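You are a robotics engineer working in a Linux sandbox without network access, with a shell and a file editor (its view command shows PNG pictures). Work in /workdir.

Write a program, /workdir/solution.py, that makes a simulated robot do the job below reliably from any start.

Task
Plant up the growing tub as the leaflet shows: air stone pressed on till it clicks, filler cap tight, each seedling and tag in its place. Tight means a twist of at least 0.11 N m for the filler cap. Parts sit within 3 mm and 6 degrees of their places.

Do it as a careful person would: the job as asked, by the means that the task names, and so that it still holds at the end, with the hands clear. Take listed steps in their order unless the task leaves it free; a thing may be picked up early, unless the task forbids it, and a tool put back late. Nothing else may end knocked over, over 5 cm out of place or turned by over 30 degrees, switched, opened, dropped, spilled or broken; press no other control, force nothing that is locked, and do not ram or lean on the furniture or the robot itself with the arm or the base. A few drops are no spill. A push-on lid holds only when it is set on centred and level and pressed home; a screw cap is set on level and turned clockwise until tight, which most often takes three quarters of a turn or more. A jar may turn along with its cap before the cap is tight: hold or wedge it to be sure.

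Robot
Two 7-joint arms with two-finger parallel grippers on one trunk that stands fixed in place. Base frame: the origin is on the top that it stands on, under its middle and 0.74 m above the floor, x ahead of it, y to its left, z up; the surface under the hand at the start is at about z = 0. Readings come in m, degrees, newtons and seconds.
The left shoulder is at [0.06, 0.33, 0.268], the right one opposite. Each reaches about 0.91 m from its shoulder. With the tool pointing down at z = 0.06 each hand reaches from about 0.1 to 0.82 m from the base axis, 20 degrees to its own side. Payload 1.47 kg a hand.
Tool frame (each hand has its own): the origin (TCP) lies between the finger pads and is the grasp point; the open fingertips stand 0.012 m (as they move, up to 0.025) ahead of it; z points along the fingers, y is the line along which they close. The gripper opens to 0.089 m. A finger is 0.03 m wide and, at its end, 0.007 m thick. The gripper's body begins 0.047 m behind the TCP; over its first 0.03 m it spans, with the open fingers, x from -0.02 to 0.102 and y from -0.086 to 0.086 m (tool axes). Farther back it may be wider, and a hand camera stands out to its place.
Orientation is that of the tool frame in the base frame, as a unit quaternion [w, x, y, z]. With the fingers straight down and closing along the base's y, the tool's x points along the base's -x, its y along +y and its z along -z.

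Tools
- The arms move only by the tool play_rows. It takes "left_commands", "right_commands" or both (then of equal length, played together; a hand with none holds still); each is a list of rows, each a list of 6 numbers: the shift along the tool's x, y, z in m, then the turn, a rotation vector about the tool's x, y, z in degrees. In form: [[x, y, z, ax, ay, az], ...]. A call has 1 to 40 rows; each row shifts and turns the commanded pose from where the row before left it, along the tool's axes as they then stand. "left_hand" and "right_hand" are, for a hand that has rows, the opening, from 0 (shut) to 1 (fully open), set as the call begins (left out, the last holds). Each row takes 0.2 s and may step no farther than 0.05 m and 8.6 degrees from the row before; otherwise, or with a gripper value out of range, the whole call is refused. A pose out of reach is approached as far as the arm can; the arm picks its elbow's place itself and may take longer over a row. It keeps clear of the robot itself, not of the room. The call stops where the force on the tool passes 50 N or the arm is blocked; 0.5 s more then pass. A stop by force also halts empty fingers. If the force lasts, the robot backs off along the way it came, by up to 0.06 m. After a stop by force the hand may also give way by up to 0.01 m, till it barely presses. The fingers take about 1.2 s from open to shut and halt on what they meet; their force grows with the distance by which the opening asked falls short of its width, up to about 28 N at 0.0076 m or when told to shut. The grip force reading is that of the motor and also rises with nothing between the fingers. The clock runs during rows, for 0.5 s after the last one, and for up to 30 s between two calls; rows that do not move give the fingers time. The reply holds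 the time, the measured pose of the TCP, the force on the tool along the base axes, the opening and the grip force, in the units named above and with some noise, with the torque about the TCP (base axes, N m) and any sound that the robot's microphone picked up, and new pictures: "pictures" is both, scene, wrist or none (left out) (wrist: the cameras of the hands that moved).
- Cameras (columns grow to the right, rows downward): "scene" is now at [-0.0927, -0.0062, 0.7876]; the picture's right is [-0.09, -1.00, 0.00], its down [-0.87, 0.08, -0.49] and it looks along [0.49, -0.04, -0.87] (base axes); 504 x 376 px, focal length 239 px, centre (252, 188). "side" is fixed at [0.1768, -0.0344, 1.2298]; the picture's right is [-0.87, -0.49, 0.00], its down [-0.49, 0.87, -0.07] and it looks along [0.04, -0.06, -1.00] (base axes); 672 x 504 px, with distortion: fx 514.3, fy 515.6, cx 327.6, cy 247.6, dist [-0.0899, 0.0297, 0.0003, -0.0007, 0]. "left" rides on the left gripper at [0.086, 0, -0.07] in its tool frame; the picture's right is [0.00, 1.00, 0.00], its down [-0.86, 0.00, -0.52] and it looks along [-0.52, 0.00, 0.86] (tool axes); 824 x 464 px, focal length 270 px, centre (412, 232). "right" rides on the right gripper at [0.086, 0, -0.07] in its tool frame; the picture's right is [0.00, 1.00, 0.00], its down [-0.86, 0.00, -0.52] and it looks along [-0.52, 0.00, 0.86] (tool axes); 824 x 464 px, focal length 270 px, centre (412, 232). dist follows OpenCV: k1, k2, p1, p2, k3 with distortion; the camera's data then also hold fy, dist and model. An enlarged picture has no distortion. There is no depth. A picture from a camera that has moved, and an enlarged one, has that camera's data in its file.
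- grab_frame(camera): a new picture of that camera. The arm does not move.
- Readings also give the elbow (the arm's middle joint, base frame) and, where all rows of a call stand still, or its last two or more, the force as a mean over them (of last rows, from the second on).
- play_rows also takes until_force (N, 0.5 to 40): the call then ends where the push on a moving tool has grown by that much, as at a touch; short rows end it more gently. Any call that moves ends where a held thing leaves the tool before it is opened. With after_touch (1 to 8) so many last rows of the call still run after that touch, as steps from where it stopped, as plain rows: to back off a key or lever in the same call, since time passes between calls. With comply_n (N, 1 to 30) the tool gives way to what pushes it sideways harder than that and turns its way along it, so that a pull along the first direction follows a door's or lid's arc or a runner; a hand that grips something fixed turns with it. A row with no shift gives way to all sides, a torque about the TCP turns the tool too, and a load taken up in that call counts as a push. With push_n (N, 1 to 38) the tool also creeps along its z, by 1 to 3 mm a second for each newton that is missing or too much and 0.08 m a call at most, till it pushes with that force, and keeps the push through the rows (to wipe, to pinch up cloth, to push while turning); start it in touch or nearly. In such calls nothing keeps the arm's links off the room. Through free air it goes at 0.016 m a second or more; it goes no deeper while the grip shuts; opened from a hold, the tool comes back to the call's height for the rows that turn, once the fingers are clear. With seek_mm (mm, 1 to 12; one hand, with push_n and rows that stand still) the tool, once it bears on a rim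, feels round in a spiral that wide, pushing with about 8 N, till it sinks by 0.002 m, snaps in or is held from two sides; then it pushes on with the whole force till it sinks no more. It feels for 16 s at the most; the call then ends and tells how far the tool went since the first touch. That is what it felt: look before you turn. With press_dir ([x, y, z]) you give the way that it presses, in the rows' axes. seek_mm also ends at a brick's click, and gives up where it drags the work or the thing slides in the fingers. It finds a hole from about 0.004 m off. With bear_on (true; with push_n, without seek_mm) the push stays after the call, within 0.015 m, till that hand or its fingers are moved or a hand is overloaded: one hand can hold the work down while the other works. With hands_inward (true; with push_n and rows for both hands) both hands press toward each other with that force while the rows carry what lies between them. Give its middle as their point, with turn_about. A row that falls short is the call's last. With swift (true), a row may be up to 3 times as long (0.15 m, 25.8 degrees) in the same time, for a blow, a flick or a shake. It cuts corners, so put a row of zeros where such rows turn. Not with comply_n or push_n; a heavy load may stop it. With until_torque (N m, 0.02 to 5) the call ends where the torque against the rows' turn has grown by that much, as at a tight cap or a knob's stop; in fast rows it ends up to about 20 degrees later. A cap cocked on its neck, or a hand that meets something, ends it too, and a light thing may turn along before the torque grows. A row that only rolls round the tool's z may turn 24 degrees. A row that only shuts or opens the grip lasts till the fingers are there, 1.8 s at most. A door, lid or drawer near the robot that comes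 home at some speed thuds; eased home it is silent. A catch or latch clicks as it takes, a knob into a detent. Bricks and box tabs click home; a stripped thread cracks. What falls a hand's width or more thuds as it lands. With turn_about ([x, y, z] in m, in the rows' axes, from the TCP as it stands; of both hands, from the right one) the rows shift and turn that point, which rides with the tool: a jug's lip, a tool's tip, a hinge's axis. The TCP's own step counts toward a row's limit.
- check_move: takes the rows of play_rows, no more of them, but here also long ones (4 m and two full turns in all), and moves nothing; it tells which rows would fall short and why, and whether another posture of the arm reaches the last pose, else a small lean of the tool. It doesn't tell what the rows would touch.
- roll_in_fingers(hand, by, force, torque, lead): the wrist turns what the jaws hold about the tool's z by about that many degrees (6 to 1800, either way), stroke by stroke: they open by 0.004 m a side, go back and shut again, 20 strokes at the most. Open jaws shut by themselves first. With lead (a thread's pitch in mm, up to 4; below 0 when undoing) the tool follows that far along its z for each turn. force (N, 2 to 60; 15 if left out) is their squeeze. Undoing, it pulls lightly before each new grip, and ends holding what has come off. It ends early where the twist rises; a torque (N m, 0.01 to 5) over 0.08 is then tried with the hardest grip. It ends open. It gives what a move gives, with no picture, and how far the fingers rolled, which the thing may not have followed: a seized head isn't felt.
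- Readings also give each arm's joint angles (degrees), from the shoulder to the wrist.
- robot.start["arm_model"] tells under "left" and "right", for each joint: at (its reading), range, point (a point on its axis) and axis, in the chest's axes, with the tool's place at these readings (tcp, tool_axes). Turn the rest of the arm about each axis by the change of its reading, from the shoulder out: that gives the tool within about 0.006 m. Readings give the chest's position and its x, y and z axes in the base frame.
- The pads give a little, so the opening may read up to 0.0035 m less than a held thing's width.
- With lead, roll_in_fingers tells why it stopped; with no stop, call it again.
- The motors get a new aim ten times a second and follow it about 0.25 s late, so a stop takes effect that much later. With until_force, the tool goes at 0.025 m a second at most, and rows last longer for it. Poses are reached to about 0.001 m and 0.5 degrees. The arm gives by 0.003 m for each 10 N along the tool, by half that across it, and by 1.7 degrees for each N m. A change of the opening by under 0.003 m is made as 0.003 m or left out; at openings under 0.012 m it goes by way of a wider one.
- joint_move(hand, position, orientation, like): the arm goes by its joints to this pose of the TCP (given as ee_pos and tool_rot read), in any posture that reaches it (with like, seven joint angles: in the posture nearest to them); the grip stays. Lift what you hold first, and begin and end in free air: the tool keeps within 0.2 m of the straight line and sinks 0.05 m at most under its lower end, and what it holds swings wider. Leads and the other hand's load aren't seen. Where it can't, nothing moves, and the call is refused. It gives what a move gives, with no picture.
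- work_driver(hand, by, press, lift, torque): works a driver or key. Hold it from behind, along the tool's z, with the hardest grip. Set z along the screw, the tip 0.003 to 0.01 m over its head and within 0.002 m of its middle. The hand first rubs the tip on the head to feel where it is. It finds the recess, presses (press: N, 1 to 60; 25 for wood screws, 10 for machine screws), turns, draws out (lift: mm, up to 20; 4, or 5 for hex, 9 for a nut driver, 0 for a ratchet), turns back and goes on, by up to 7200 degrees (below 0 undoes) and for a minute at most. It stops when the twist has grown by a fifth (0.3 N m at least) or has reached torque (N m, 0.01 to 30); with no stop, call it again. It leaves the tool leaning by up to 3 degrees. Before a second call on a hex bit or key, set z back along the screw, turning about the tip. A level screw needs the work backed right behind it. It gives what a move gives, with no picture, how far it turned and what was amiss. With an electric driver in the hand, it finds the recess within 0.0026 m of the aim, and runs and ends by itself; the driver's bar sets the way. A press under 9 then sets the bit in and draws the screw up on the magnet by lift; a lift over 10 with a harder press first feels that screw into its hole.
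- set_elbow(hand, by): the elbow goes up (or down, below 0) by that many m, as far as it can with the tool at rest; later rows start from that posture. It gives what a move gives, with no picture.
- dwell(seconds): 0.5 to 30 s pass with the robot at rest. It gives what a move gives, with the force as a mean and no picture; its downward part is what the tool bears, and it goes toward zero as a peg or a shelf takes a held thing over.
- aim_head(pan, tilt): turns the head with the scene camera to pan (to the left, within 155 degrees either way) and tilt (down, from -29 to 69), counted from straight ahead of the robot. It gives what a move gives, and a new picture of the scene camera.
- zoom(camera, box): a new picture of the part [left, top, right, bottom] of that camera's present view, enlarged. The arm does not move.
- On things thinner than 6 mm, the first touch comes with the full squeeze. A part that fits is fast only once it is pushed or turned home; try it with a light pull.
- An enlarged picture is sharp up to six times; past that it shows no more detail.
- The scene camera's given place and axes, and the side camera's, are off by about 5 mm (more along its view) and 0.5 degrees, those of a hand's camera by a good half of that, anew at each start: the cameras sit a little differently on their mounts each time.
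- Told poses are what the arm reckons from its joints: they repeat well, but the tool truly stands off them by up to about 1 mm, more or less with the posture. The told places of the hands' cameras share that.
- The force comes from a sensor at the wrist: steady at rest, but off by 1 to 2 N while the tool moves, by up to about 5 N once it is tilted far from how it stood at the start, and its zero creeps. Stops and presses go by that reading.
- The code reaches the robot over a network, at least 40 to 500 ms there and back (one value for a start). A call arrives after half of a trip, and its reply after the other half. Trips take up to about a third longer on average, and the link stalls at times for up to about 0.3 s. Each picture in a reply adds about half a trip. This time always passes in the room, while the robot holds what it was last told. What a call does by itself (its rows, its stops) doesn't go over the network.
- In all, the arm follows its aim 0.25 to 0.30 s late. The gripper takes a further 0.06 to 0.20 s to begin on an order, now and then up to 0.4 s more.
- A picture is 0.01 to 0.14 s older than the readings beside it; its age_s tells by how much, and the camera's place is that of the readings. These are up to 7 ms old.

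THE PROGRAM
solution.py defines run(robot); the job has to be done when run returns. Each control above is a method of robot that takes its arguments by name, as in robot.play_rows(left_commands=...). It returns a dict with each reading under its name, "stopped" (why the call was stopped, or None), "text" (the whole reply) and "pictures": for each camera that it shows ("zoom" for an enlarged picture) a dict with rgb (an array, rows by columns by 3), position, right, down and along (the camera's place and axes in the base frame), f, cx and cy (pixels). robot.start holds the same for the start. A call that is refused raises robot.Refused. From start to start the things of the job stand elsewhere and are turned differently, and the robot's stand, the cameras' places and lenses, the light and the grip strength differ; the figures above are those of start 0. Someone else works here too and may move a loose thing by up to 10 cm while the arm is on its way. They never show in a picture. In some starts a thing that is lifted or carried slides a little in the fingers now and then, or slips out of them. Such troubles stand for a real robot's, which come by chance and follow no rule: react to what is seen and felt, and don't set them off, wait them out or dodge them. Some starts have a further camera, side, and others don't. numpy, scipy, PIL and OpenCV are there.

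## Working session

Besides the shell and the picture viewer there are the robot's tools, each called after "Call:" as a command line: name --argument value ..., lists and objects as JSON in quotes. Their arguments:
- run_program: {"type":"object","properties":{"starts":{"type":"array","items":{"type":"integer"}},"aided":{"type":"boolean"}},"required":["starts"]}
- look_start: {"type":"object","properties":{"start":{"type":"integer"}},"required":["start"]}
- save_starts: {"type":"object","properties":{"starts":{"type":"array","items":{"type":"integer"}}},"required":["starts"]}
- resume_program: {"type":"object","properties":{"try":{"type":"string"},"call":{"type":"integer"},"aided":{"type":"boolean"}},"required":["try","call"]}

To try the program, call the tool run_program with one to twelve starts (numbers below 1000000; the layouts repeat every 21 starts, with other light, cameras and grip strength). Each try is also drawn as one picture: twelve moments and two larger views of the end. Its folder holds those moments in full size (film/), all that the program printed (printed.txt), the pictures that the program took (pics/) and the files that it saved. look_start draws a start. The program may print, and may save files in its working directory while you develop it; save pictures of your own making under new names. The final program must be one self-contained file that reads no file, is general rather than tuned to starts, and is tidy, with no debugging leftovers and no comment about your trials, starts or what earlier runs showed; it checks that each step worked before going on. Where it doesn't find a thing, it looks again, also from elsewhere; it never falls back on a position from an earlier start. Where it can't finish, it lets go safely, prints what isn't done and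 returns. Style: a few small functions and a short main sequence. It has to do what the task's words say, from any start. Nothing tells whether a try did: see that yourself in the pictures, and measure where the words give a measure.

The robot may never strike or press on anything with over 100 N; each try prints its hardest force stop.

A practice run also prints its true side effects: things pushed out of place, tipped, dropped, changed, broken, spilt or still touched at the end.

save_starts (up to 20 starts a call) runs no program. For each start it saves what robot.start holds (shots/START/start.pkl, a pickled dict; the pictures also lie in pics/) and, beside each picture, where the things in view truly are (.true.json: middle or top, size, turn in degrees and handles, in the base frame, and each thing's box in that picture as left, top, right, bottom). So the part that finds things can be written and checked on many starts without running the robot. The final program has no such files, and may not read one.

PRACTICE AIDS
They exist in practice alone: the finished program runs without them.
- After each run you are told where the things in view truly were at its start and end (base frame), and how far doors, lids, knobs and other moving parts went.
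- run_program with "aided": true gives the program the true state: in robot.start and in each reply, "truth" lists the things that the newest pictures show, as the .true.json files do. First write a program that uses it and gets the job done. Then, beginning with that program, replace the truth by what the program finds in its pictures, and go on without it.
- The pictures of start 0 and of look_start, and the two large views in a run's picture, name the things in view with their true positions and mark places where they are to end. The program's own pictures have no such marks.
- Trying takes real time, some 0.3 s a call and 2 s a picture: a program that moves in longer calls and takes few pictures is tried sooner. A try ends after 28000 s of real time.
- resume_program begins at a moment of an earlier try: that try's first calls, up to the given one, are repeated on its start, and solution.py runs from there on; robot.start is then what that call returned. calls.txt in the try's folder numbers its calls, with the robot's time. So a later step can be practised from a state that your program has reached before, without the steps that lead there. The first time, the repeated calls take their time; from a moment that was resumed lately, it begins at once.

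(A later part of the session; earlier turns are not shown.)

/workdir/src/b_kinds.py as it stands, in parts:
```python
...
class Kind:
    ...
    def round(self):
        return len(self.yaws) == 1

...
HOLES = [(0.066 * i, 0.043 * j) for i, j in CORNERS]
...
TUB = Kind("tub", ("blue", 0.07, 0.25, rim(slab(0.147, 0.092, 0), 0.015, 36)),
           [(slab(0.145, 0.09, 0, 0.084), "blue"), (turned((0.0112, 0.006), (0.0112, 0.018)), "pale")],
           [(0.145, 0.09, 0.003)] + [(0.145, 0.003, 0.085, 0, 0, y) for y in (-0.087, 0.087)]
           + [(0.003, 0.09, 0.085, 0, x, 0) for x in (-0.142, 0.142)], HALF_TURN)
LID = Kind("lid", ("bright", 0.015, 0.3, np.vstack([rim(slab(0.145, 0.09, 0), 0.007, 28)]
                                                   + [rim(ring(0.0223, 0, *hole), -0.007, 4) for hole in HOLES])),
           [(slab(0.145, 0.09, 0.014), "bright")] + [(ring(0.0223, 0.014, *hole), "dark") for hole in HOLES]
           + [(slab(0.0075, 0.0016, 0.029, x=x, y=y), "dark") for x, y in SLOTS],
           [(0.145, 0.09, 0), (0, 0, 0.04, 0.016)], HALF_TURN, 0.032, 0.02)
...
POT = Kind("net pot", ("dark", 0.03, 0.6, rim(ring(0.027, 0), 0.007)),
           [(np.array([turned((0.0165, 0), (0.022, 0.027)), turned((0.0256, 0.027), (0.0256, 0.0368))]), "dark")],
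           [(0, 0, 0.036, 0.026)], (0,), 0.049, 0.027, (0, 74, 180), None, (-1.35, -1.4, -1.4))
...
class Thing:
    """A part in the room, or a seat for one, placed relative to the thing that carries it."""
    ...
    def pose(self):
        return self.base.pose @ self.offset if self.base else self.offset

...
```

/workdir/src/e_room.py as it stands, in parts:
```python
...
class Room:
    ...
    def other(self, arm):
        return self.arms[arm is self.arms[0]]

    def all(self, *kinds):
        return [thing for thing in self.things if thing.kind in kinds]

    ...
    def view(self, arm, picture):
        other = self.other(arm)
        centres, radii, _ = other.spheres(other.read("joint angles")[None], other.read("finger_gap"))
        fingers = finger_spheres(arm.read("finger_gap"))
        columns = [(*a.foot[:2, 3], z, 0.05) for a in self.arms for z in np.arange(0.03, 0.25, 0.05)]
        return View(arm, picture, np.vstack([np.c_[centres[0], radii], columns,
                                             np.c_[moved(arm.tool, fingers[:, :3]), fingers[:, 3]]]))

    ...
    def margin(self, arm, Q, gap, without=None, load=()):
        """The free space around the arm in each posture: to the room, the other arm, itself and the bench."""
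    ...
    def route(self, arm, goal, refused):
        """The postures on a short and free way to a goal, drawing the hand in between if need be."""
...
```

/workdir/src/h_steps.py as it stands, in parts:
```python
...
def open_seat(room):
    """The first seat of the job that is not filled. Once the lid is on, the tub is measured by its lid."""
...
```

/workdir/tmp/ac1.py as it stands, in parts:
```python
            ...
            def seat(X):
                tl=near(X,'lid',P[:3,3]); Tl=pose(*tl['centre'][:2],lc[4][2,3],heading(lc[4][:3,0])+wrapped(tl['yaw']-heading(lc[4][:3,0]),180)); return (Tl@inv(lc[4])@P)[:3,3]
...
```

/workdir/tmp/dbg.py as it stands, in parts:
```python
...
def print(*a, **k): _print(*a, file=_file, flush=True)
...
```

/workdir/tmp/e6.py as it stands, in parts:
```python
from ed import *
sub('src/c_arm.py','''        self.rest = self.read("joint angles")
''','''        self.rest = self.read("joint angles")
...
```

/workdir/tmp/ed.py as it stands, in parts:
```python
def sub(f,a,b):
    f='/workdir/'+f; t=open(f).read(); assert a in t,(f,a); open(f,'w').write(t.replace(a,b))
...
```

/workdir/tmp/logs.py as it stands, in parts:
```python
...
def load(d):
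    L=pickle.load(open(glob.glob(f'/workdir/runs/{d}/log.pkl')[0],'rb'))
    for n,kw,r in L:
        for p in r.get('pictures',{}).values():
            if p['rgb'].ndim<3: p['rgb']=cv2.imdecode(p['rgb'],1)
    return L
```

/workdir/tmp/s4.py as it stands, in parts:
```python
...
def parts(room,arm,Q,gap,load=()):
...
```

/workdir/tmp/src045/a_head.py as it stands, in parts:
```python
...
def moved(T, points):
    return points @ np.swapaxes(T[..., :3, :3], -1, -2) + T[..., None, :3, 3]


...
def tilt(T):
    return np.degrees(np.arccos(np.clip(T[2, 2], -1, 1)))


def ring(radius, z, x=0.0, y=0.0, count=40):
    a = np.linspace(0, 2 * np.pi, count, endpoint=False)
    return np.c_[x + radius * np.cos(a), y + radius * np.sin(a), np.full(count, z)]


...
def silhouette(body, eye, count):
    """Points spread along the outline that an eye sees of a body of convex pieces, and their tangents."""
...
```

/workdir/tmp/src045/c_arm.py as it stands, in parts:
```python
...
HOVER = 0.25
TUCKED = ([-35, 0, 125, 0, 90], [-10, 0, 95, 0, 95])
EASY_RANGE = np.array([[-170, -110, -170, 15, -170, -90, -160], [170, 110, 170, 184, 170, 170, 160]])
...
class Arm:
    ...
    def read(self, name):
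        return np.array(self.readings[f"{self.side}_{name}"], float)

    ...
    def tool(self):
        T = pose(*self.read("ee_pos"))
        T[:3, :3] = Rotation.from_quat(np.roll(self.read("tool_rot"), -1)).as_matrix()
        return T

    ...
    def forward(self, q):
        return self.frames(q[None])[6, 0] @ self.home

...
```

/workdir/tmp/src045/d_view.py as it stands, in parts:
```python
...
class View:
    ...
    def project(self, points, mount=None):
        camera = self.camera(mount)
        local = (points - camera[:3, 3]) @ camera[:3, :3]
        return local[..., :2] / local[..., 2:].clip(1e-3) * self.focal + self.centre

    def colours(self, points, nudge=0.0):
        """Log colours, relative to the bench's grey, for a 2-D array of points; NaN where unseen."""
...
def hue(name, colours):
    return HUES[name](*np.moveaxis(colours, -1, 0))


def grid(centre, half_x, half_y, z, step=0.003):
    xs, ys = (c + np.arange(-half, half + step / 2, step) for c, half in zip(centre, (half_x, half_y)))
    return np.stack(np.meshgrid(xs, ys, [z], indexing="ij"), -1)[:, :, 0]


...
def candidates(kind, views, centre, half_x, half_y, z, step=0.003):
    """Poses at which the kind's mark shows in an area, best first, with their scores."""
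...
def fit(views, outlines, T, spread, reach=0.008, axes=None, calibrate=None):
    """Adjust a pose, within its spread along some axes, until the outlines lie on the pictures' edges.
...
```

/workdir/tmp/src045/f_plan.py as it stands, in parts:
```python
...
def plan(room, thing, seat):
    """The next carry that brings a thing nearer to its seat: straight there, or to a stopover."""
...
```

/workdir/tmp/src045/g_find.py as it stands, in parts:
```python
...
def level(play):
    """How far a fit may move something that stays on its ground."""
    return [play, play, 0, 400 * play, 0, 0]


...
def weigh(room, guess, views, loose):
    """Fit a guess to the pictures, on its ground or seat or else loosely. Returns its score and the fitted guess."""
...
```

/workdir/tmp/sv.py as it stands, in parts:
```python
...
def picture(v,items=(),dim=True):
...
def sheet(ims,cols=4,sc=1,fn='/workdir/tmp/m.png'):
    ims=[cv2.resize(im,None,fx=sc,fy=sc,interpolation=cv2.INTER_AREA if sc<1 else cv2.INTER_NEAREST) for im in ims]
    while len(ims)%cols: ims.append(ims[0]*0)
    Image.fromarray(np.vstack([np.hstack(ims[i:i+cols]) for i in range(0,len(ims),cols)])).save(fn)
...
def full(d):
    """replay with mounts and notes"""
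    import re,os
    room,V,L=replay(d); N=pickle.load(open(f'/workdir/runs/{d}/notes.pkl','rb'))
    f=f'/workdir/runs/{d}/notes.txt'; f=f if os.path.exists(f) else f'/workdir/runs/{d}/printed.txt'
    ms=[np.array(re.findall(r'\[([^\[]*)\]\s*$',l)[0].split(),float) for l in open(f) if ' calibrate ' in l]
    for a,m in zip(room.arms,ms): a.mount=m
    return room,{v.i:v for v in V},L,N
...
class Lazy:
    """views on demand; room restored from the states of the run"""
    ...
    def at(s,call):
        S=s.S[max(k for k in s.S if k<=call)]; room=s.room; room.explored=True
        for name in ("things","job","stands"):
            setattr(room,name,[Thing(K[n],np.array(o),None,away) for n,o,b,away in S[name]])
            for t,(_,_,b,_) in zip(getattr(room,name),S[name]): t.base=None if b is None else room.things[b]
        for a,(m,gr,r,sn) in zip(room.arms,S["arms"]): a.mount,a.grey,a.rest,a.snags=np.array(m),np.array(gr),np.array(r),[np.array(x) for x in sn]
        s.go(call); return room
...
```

View /workdir/runs/046_start120/film.png

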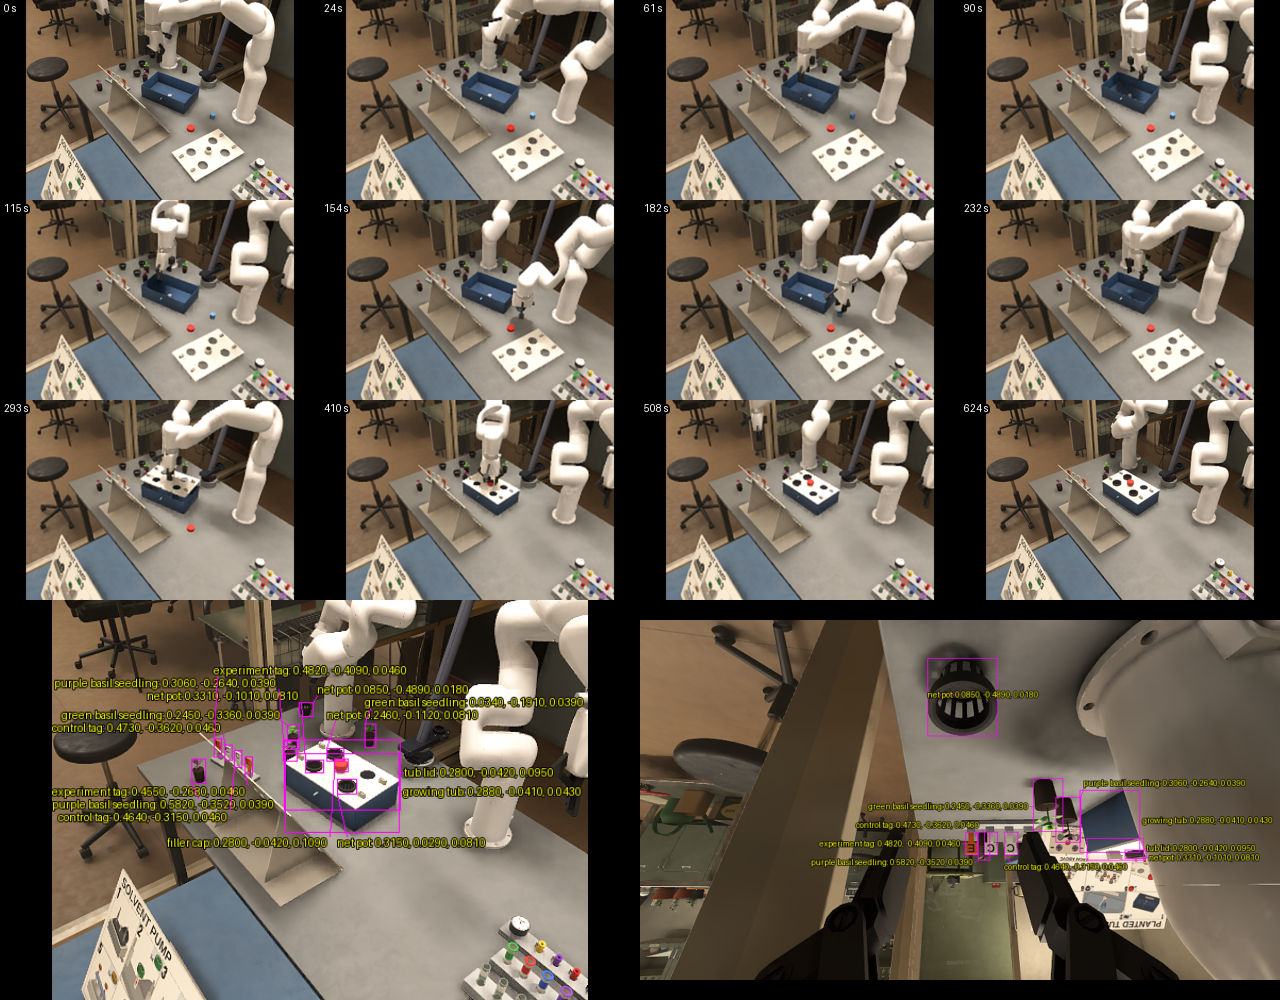

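View /workdir/runs/046_start129/film.png

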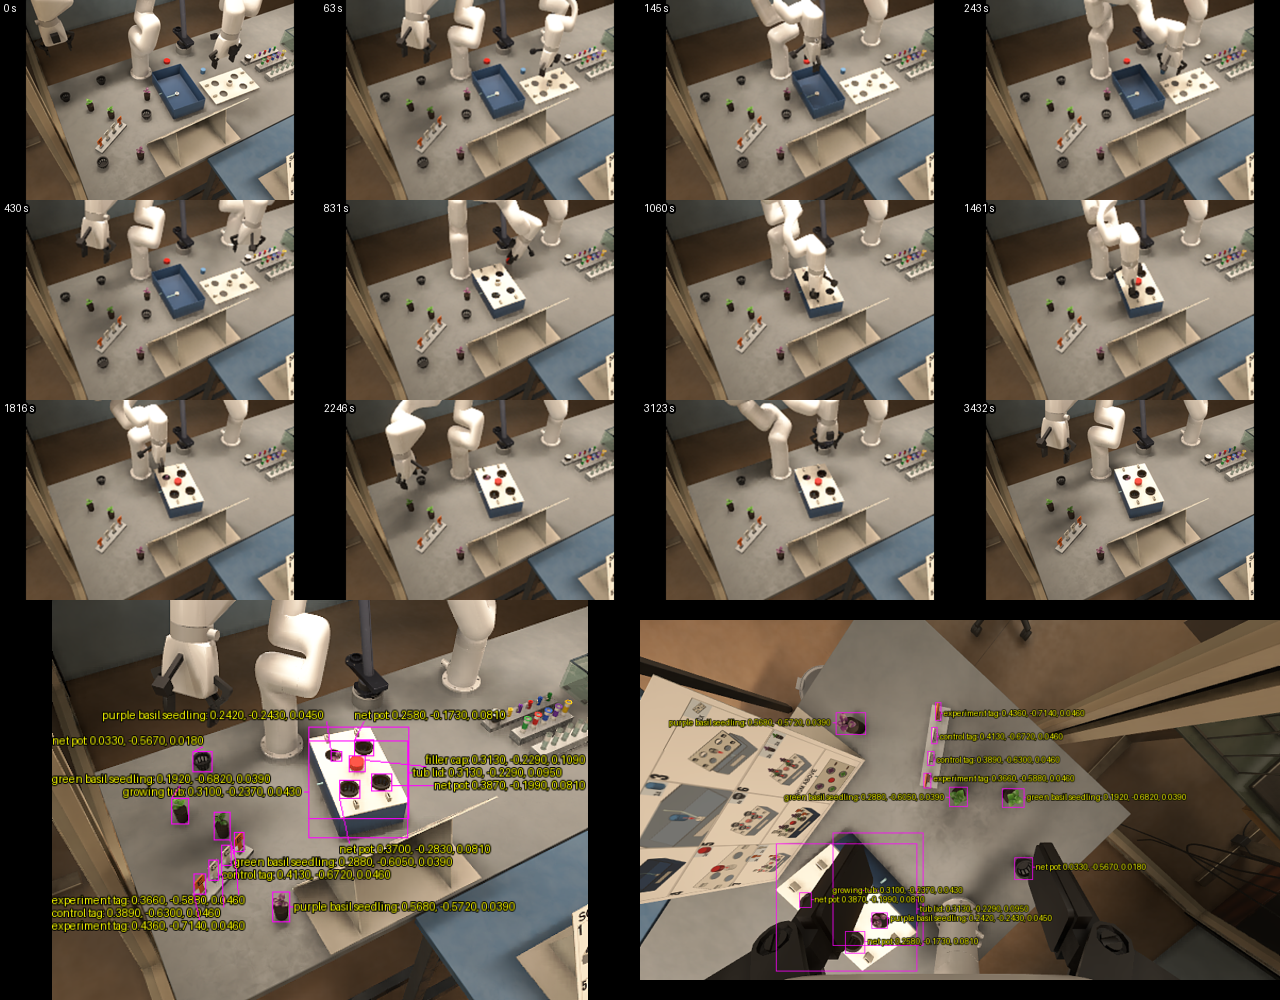

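View /workdir/runs/046_start128/film.png

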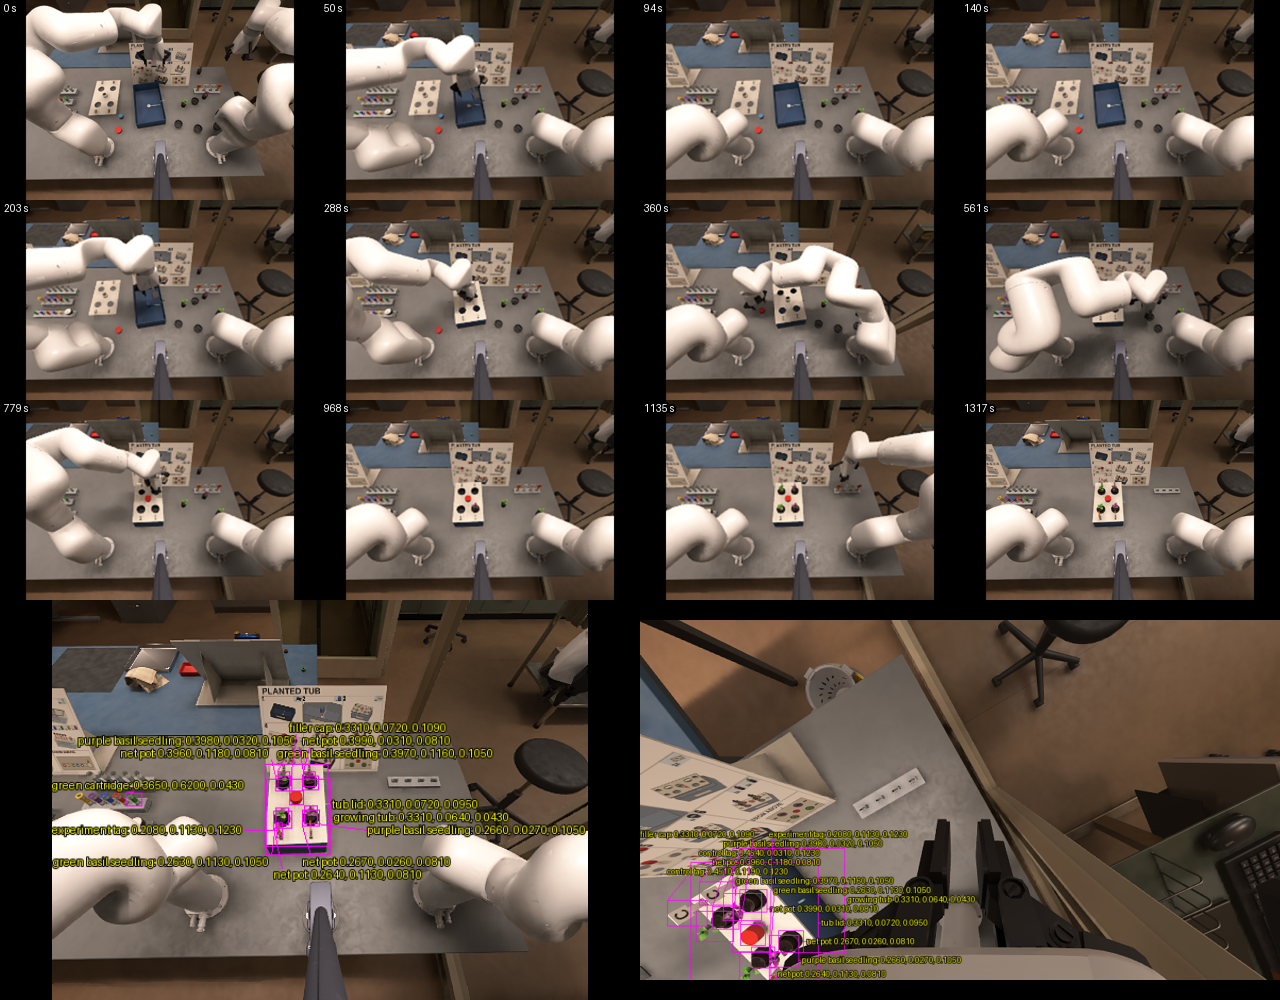

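```bash
cd /workdir; cat > tmp/u0.py <<'E'
import sys,json,os; sys.path.insert(0,'/workdir/tmp')
from s4 import *
def pics(run):
    d=f'/workdir/runs/{run}/pics/'; return [d+f[:-5] for f in sorted(os.listdir(d),key=lambda f:int(f.split('_')[0])) if f.endswith('.json') and ('left' in f or 'right' in f)]
MOUNT=pose(.086,0,-.07); MOUNT[:3,:3]=Rotation.from_matrix(np.array([[0,1,0],[-.857,0,-.515],[-.515,0,.857]]).T).as_matrix()
def mkview(room,f,gap=.089):
    p=json.load(open(f+'.json')); p['rgb']=np.array(Image.open(f+'.png').convert('RGB')); arm=room.arms['right' in f.split('/')[-1]]
    C=pose(*p['position']); C[:3,:3]=Rotation.from_matrix(np.array([p['right'],p['down'],p['along']]).T).as_matrix(); T=C@inv(MOUNT)
    rd=arm.readings; rd[arm.side+'_ee_pos']=T[:3,3]; rd[arm.side+'_tool_rot']=np.roll(Rotation.from_matrix(T[:3,:3]).as_quat(),1); rd[arm.side+'_finger_gap']=gap
    o=room.other(arm); rd[o.side+'_joint angles']=o.rest
    return room.view(arm,p)
E
cat > tmp/u1.py <<'E'
from u0 import *
Z=Lazy('045_start108'); room=Z.room; print(room.end,[(t.kind.name,t.pose[:2,3].round(3)) for t in room.all(POT)])
F=pics('046_start129'); print([f.split('/')[-1] for f in F[:16]])
V=[mkview(room,f) for f in F[:10]]
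for a in room.arms:
    a.mount*=0; a.grey=np.zeros(3); a.grey=np.nanmedian([v.colours(grid((0.25, 0.3 * a.foot[1, 3]), 0.2, 0.33, 0, 0.01)) for v in V if v.arm is a],axis=(0,1,2))
print([(round(float(s),2),T[:2,3].round(3)) for s,T in candidates(POT,V,*room.bench,0)[:8]])
for v in V: print(v.arm.side,v.told[:3,3],v.project(np.array([[.032,-.566,.03]])),np.isfinite(v.colours(ring(.03,.03,.032,-.566)[None])).mean())
G=pics('046_start128')
ims=[picture(v) for v in V if v.arm.side=='right'][-2:]+[np.array(Image.open(f+'.png').convert('RGB')) for f in (G[-1],G[-11])]
sheet(ims,2)
E
cat > tmp/u2.py <<'E'
from u0 import *
Z=Lazy('040_start78'); print(Z.room.end)
for k in sorted(Z.S):
    room=Z.at(k); s=open_seat(room)
    if s and s.kind is POT and sum(not p.base for p in room.all(POT))==1: break
print(k,[(t.kind.name,t.pose[:2,3].round(3)) for t in room.all(POT)])
pot=[p for p in room.all(POT) if not p.base][0]; pot.offset=pose(.089,-.488)
for a in room.arms: a.readings[a.side+'_joint angles']=a.rest; a.snags=[]
c=plan(room,pot,s); a=c.arm; print(a.side,c.score,c.first,c.last,a.forward(c.first),180-tilt(a.forward(c.first)),c.seat.base is not None)
f=pics('046_start120'); 
for g in f[-5:]:
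    v=mkview(room,g); print(g[-12:],v.tool[:3,3],v.tool[:3,2],v.tool[:3,0])
print(parts(room,a,c.first[None],.062))
for gap in (.062,):
  a.readings[a.side+'_finger_gap']=gap
  for name,q0,q1,ld in (('in',a.rest,c.first,0),('out',c.first,a.rest,0),('load',c.first,c.last,1)):
    a.readings[a.side+'_joint angles']=q0; pot.away=bool(ld)
    fp=silhouette(POT.outlines[0][0], np.array([0, 0, 99]), 24)[0] * [1, 1, 0]
    a.load=[np.c_[moved(inv(c.grip), fp), np.full(len(fp), 0.01)]] if ld else []
    for _ in range(3):
        t=time.time()
        try: print(name,room.route(a,q1,[]).round().tolist(),round(time.time()-t,1))
        except Setback as e: print(name,e,round(time.time()-t,1))
E
cd tmp; (timeout 100 python3 u1.py > u1.txt 2>&1 &) ; timeout 100 python3 u2.py; sleep 3; cat u1.txt
```

```text
-0.5559999999999996
229 [('net pot', array([ 0.343, -0.091])), ('net pot', array([0.303, 0.035])), ('net pot', array([ 0.262, -0.117])), ('net pot', array([ 0.089, -0.484]))]
right 0.00600061484444866 [-106.148  -44.912  -14.346  167.927   17.253   80.506   44.132] [-39.103 -25.622   9.015 138.37   -6.237 101.54  -16.526] [[-0.781 -0.259  0.568  0.08 ]
 [-0.209  0.966  0.152 -0.49 ]
 [-0.588  0.    -0.809  0.155]
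 [ 0.     0.     0.     1.   ]] 36.0 False
cs/293_right [0.316 0.029 0.251] [-0.006 -0.003 -1.   ] [ 0.799  0.601 -0.007]
cs/300_right [ 0.079 -0.492  0.116] [ 0.584  0.083 -0.807] [-0.799 -0.112 -0.59 ]
cs/303_right [ 0.078 -0.489  0.075] [ 0.584  0.083 -0.807] [-0.799 -0.112 -0.59 ]
cs/310_right [ 0.079 -0.492  0.156] [ 0.585  0.079 -0.807] [-0.799 -0.113 -0.59 ]
cs/313_right [ 0.075 -0.489  0.087] [ 0.58   0.082 -0.81 ] [-0.803 -0.109 -0.586]
{'fix0': 30, 'col': 36, 'fix2': 41}
in there is no free way for the right arm 4.6
in there is no free way for the right arm 5.5
in there is no free way for the right arm 5.4
out there is no free way for the right arm 4.0
out there is no free way for the right arm 5.7
out [[-99.0, -50.0, -4.0, 180.0, 22.0, 63.0, 33.0], [37.0, -67.0, -2.0, 181.0, -7.0, 78.0, 48.0], [-30.0, -33.0, 0.0, 120.0, 0.0, 73.0, 0.0]] 4.8
load [[-106.0, -45.0, -7.0, 171.0, 17.0, 71.0, 40.0], [-32.0, -65.0, -20.0, 168.0, 17.0, 89.0, 66.0], [-39.0, -26.0, 9.0, 138.0, -6.0, 102.0, -17.0]] 4.1
load there is no free way for the right arm 4.7
load there is no free way for the right arm 4.9
-0.8519999999999999 [('net pot', array([ 0.061, -0.784])), ('net pot', array([ 0.526, -0.744])), ('net pot', array([ 0.372, -0.446])), ('net pot', array([ 0.615, -0.87 ]))]
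['000_left', '000_right', '008_right', '010_right', '013_right', '015_right', '018_right', '020_left', '023_left', '025_left', '028_left', '030_left', '033_left', '037_left', '042_left', '047_left']
[(0.94, array([ 0.521, -0.728])), (0.9, array([ 0.065, -0.773])), (0.89, array([ 0.368, -0.44 ])), (0.76, array([ 0.26 , -0.392])), (0.75, array([ 0.422, -0.332])), (0.72, array([ 0.335, -0.326])), (0.71, array([ 0.176, -0.317])), (0.64, array([0.434, 0.121]))]
left [ 0.368 -0.088  0.369] [[-681.82  -829.549]] 0.0
right [-0.018 -0.73   0.4  ] [[541.556 113.715]] 1.0
right [0.279 0.049 0.526] [[453.888 470.831]] 0.25
right [ 0.419 -0.079  0.526] [[490.838 449.873]] 1.0
right [ 0.491 -0.254  0.526] [[516.775 417.51 ]] 0.55
right [ 0.471 -0.479  0.526] [[522.681 365.384]] 0.375
right [ 0.342 -0.664  0.526] [[498.107 318.464]] 0.675
left [ 0.278 -0.049  0.525] [[715.244 -31.957]] 0.0
left [0.418 0.08  0.525] [[835.23  146.673]] 0.275
left [0.49  0.254 0.526] [[851.192 332.071]] 0.0
```

View /workdir/tmp/m.png

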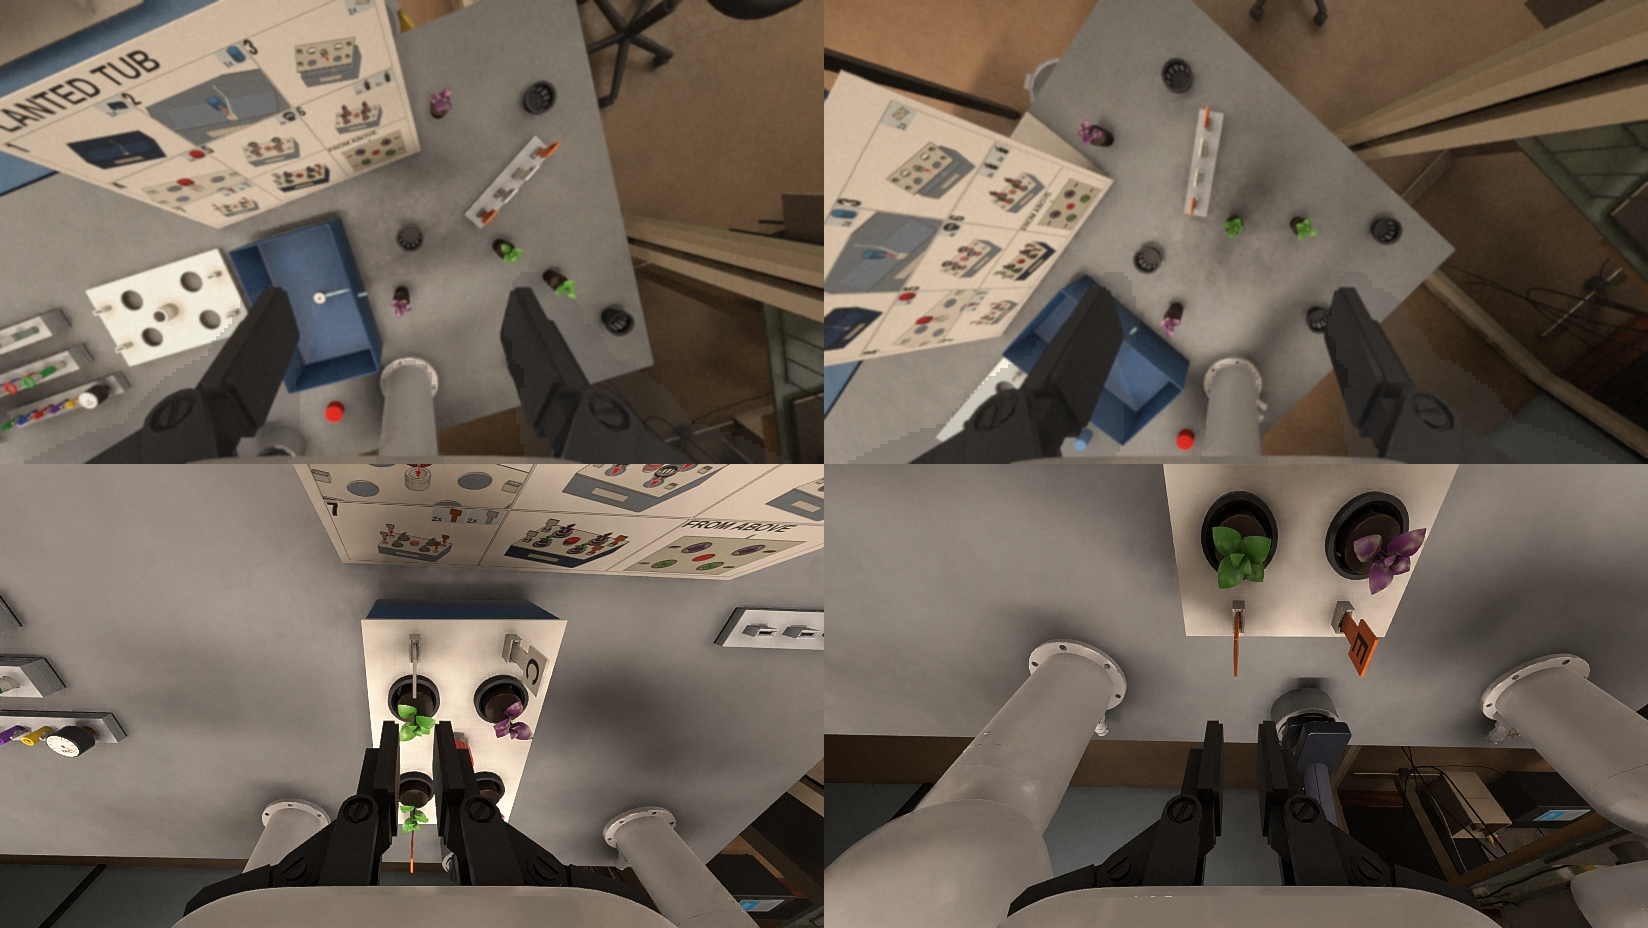

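```bash
cd /workdir/tmp; cat > u3.py <<'E'
from u0 import *
Z=Lazy('040_start78'); room=Z.at(229); a=room.arms[1]
for x in room.arms: x.readings[x.side+'_joint angles']=x.rest; x.snags=[]
pot=[p for p in room.all(POT) if not p.base][0]; pot.away=True
print(a.limits.tolist())
G=np.array([[0,j2,0,j4,0,j6,r] for j2 in range(-85,-14,10) for j4 in range(115,185,7) for j6 in range(40,131,10) for r in (0,45,90)],float)
M=[]
for turn in (-105,-90,-75,-60,-45):
    G[:,0]=turn; M.append(room.margin(a,G,.062))
m=np.min(M,0); 
for r in (0,45,90):
  I=np.flatnonzero(G[:,6]==r)
  for i in I[np.argsort(-m[I])[:6]]: print(G[i,1:],round(m[i]*1000),a.forward(G[i])[:3,3].round(2),round(180-tilt(a.forward(G[i]))))
for t in TUCKED:
    for r in (0,45): print(t,r,[round(room.margin(a,np.array([[turn,*t,r]],float),.062)[0]*1000) for turn in (-105,-90,-75,-60,-45)])
E
cat > u4.py <<'E'
from u0 import *
# seated-pot guesses on empty and on filled holes, in the pictures of start 129
Z=Lazy('045_start108'); room=Z.at(max(Z.S)); lid=room.all(LID)[0]
F=pics('046_start129'); calls=open('/workdir/runs/046_start129/calls.txt').read().split('\n')
for t in room.things: t.away=t.kind not in (LID,TUB)
lid.offset=pose(.313,-.229,.075,169)
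near=[]
for k,f in enumerate(F):
    p=json.load(open(f+'.json')); 
    if norm(np.array(p['position'][:2])-[.24,-.26])<.22 and p['position'][2]<.4: near.append(k)
print([(k,F[k].split('/')[-1]) for k in near if k>100][:80])
E
(timeout 100 python3 u4.py > u4.txt 2>&1 &) ; timeout 100 python3 u3.py; cat u4.txt; awk 'NR>380 && NR<700 && /grab/ {printf "%s:%s ", $1,$2}' ../runs/046_start129/calls.txt
```

```text
[[-175.0, 175.0], [-116.0, 118.0], [-175.0, 175.0], [-3.0, 181.0], [-175.0, 175.0], [-95.0, 178.0], [-175.0, 175.0]]
[-55.   0. 129.   0. 120.   0.] 10 [ 0.14 -0.41  0.39] 14
[-55.   0. 129.   0. 130.   0.] 10 [ 0.11 -0.38  0.39] 24
[-55.   0. 115.   0. 120.   0.] 10 [ 0.15 -0.42  0.47] 0
[-55.   0. 115.   0. 130.   0.] 10 [ 0.12 -0.39  0.46] 10
[-55.   0. 122.   0. 130.   0.] 10 [ 0.11 -0.38  0.43] 17
[-55.   0. 122.   0. 120.   0.] 10 [ 0.15 -0.42  0.43] 7
[-55.   0. 122.   0. 120.  45.] 10 [ 0.15 -0.42  0.43] 7
[-55.   0. 115.   0. 110.  45.] 10 [ 0.18 -0.45  0.49] 10
[-55.   0. 115.   0. 130.  45.] 10 [ 0.12 -0.39  0.46] 10
[-55.   0. 122.   0. 130.  45.] 10 [ 0.11 -0.38  0.43] 17
[-55.   0. 115.   0. 120.  45.] 10 [ 0.15 -0.42  0.47] 0
[-55.   0. 136.   0. 110.  45.] 10 [ 0.16 -0.43  0.35] 11
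[-55.   0. 129.   0. 120.  90.] 10 [ 0.14 -0.41  0.39] 14
[-55.   0. 129.   0. 130.  90.] 10 [ 0.11 -0.38  0.39] 24
[-55.   0. 136.   0. 110.  90.] 10 [ 0.16 -0.43  0.35] 11
[-55.   0. 129.   0. 110.  90.] 10 [ 0.17 -0.44  0.4 ] 4
[-55.   0. 122.   0. 110.  90.] 10 [ 0.18 -0.45  0.44] 3
[-55.   0. 115.   0. 130.  90.] 10 [ 0.12 -0.39  0.46] 10
[-35, 0, 125, 0, 90] 0 [-109, -122, -110, -72, -14]
[-35, 0, 125, 0, 90] 45 [-70, -97, -101, -80, -37]
[-10, 0, 95, 0, 95] 0 [-223, -240, -223, -174, -95]
[-10, 0, 95, 0, 95] 45 [-184, -215, -215, -182, -120]
[(102, '413_right'), (103, '416_right'), (104, '423_right'), (107, '437_right'), (108, '440_right'), (109, '447_right'), (115, '477_right'), (116, '480_right'), (117, '487_right'), (118, '490_right'), (119, '497_right'), (120, '499_right'), (121, '502_right'), (122, '506_right'), (123, '509_right'), (124, '513_right'), (125, '516_right'), (136, '541_right'), (137, '544_right'), (138, '548_right'), (139, '551_right'), (140, '556_right'), (141, '559_right'), (142, '564_left'), (143, '567_left'), (144, '571_left'), (145, '574_left'), (148, '587_right'), (149, '590_right'), (152, '601_right'), (153, '605_right'), (160, '631_right'), (161, '634_right'), (164, '645_right'), (165, '648_right'), (178, '696_right'), (179, '699_right'), (180, '703_right'), (181, '706_right'), (182, '710_right'), (183, '714_right'), (184, '718_right'), (185, '721_right'), (186, '725_right'), (187, '728_right'), (198, '774_right'), (199, '777_right'), (224, '885_right'), (225, '888_right'), (228, '899_right'), (229, '902_right'), (230, '908_left'), (231, '911_left'), (232, '915_left'), (233, '918_left'), (234, '922_left'), (235, '925_left'), (236, '930_right'), (237, '933_right'), (240, '944_right'), (241, '947_right'), (242, '953_left'), (243, '956_left'),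 (244, '960_left'), (245, '963_left'), (246, '967_left'), (247, '970_left'), (252, '990_right'), (253, '993_right'), (262, '1032_right'), (263, '1035_right'), (288, '1142_right'), (289, '1145_right'), (292, '1156_right'), (293, '1159_right'), (294, '1164_right'), (295, '1167_right'), (298, '1178_right'), (299, '1181_right'), (300, '1185_right')]
385:1043.0 388:1050.3 394:1067.1 399:1082.3 402:1087.3 410:1104.0 413:1111.3 419:1128.0 423:1139.4 426:1144.4 433:1159.2 436:1166.0 442:1183.7 444:1186.8 447:1193.3 451:1201.1 454:1207.0 458:1214.9 461:1220.8 465:1247.5 467:1250.1 469:1253.4 471:1255.9 473:1259.3 475:1263.4 477:1266.6 479:1269.1 481:1271.6 483:1274.1 485:1286.8 488:1292.7 492:1300.6 495:1306.4 499:1314.3 502:1320.2 507:1354.4 510:1361.0 514:1367.8 517:1373.7 521:1381.0 524:1386.8 529:1427.9 532:1433.7 536:1441.8 539:1447.6 543:1455.6 546:1461.4 550:1498.2 553:1507.6 557:1516.2 560:1525.6 564:1534.2 567:1543.6 571:1568.5 574:1574.4 578:1582.4 581:1588.3 585:1596.3 588:1602.1 592:1637.3 595:1646.7 599:1655.6 602:1665.1 606:1673.7 609:1683.1 613:1712.2 616:1721.6 620:1730.2 623:1739.7 627:1748.3 630:1757.8 634:1783.4 637:1789.1 641:1796.9 644:1802.6 648:1810.5 651:1816.2 655:1845.4 658:1853.8 662:1861.5 665:1870.7 669:1879.0 672:1883.9 677:1916.6 680:1925.8 684:1934.0 687:1943.2 691:1951.7 694:1960.8 
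```

```bash
cd /workdir; cat > tmp/t2.py <<'E'
import sys; sys.path.insert(0,'/workdir/tmp')
from ed import *
sub('src/c_arm.py','TUCKED = ([-35, 0, 125, 0, 90], [-10, 0, 95, 0, 95])','TUCKED = ([-35, 0, 125, 0, 90], [-10, 0, 95, 0, 95], [-55, 0, 125, 0, 122])')
E
python3 tmp/t2.py; cd tmp; sed -i 's/for _ in range(3)/for _ in range(2)/' u2.py; cat > u4.py <<'E'
from u0 import *
Z=Lazy('045_start108'); room=Z.at(max(Z.S)); lid=room.all(LID)[0]
F=pics('046_start129')
for a in room.arms: a.mount*=0
for t in room.things: t.away=t.kind not in (LID,TUB)
for name,ks in (('a',range(120,126)),('b',range(136,142)),('c',range(142,148)),('d',range(182,188))):
    lid.offset=pose(.313,-.229,.075,169)
    V=[mkview(room,F[k]) for k in ks]
    lid.offset,sh=fit(V,LID.outlines[:1]+LID.outlines[5:],lid.pose,level(.01),.01)
    for x,y in HOLES:
        g=Thing(POT,pose(x,y,-.012),lid)
        sc=[round(float(weigh(room,g,V,l)[0]),2) for l in (False,True)]
        out=[]
        for r,z in ((.0245,.0368),(.024,.030)):
            d=[hue('dark',v.colours(moved(g.pose,ring(r,z))[None]))[0] - np.nanmedian(hue('dark',v.colours(moved(g.pose,ring(.036,.026))[None]))[0]) for v in V]
            out.append(np.round([np.nanpercentile(q,15) for q in d],1))
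        print(name,g.pose[:2,3].round(3),sc,*out)
    if name=='b': sheet([picture(v,dim=False) for v in V],3,.6)
E
(timeout 100 python3 u4.py > u4.txt 2>&1 &) ; timeout 100 python3 u2.py | tail -6; sleep 4; cat u4.txt
```

```text
in [[-30.0, -55.0, 0.0, 125.0, 0.0, 122.0, 44.0], [-106.0, -55.0, 0.0, 125.0, 0.0, 122.0, 44.0], [-106.0, -45.0, -14.0, 168.0, 17.0, 81.0, 44.0]] 1.7
in [[-38.0, -47.0, 12.0, 112.0, 3.0, 131.0, 31.0], [-106.0, -55.0, 0.0, 125.0, 0.0, 122.0, 44.0], [-106.0, -45.0, -14.0, 168.0, 17.0, 81.0, 44.0]] 2.3
out [[-106.0, -55.0, 0.0, 125.0, 0.0, 122.0, 44.0], [-30.0, -55.0, 0.0, 125.0, 0.0, 122.0, 0.0], [-30.0, -33.0, 0.0, 120.0, 0.0, 73.0, 0.0]] 3.6
out [[-106.0, -55.0, 0.0, 125.0, 0.0, 122.0, 44.0], [-30.0, -55.0, 0.0, 125.0, 0.0, 122.0, 0.0], [-30.0, -33.0, 0.0, 120.0, 0.0, 73.0, 0.0]] 2.3
load [[-106.0, -55.0, 0.0, 125.0, 0.0, 122.0, -17.0], [-62.0, -54.0, 7.0, 119.0, 6.0, 128.0, -23.0], [-39.0, -26.0, 9.0, 138.0, -6.0, 102.0, -17.0]] 1.4
load [[-106.0, -55.0, 0.0, 125.0, 0.0, 122.0, 44.0], [-39.0, -55.0, 0.0, 125.0, 0.0, 122.0, -17.0], [-39.0, -26.0, 9.0, 138.0, -6.0, 102.0, -17.0]] 2.3
a [ 0.238 -0.256] [0.21, 0.4] [-0.2 -0.3 -0.2 -0.2 -0.1 -0.2] [-0.1 -0.1  0.  -0.  -0.1 -0.2]
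a [ 0.255 -0.172] [0.66, 0.67] [-0.1 -0.1  1.   1.1 -0.1 -0.1] [ 0.  -0.   0.8  1.   0.   0. ]
a [ 0.368 -0.282] [0.0, 0.73] [-0.6  0.3  0.   0.   0.1  1.2] [-0.6  0.4  0.5  0.8  0.1  0.1]
a [ 0.384 -0.198] [0.56, 0.61] [ 0.  -0.   0.4  0.8  0.   nan] [0.1 0.  0.4 0.8 0.1 nan]
b [ 0.238 -0.257] [0.21, 0.37] [-0.2 -0.3 -0.1 -0.2 -0.1 -0.2] [-0.1 -0.1  0.1 -0.  -0.1 -0.2]
b [ 0.255 -0.172] [0.0, 0.67] [-0.  -0.1  1.   1.1 -0.1 -0.1] [ 0.  -0.   0.7  1.   0.   0. ]
b [ 0.368 -0.282] [0.45, 0.72] [-0.1  0.4  0.   0.   0.1  1.1] [-0.   0.4  0.3  0.8  0.1  0.1]
b [ 0.384 -0.198] [0.0, 0.6] [0.  0.  0.2 0.9 0.  nan] [0.1 0.  0.3 0.8 0.1 nan]
c [ 0.238 -0.259] [0.0, 0.45] [-0. -0. -0. -0. -0. -0.] [-0. -0. -0. -0. -0. -0.]
c [ 0.255 -0.175] [1.0, 1.02] [0.1 0.  0.1 0.  0.1 0. ] [1.  1.1 1.  1.1 0.9 1. ]
c [ 0.367 -0.285] [1.0, 1.02] [ 0.7  0.8  0.2  0.2  0.1 -0.2] [0.8 0.9 1.1 1.1 1.  0.8]
c [ 0.384 -0.201] [0.99, 1.02] [0.4 0.6 0.3 0.3 0.2 1.1] [0.8 0.8 0.9 1.1 1.1 1.2]
d [ 0.245 -0.259] [0.0, 0.37] [-0.1 -0.1  0.  -0.1 -0.1 -0.4] [-0.1 -0.1  0.  -0.   0.   0.1]
d [ 0.262 -0.174] [0.65, 0.67] [ 0.6  0.5 -0.  -0.  -0.1  0. ] [ 1.2  1.2 -0.  -0.  -0.   0. ]
d [ 0.375 -0.284] [0.8, 0.77] [ 0.9  0.9 -0.  -0.6  0.2  0.8] [ 1.2  1.3 -0.  -0.6  0.3  0.8]
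d [ 0.391 -0.2  ] [0.65, 0.51] [ 0.6  nan -0.   1.   1.1  nan] [1.  nan 0.  1.1 1.2 nan]
```

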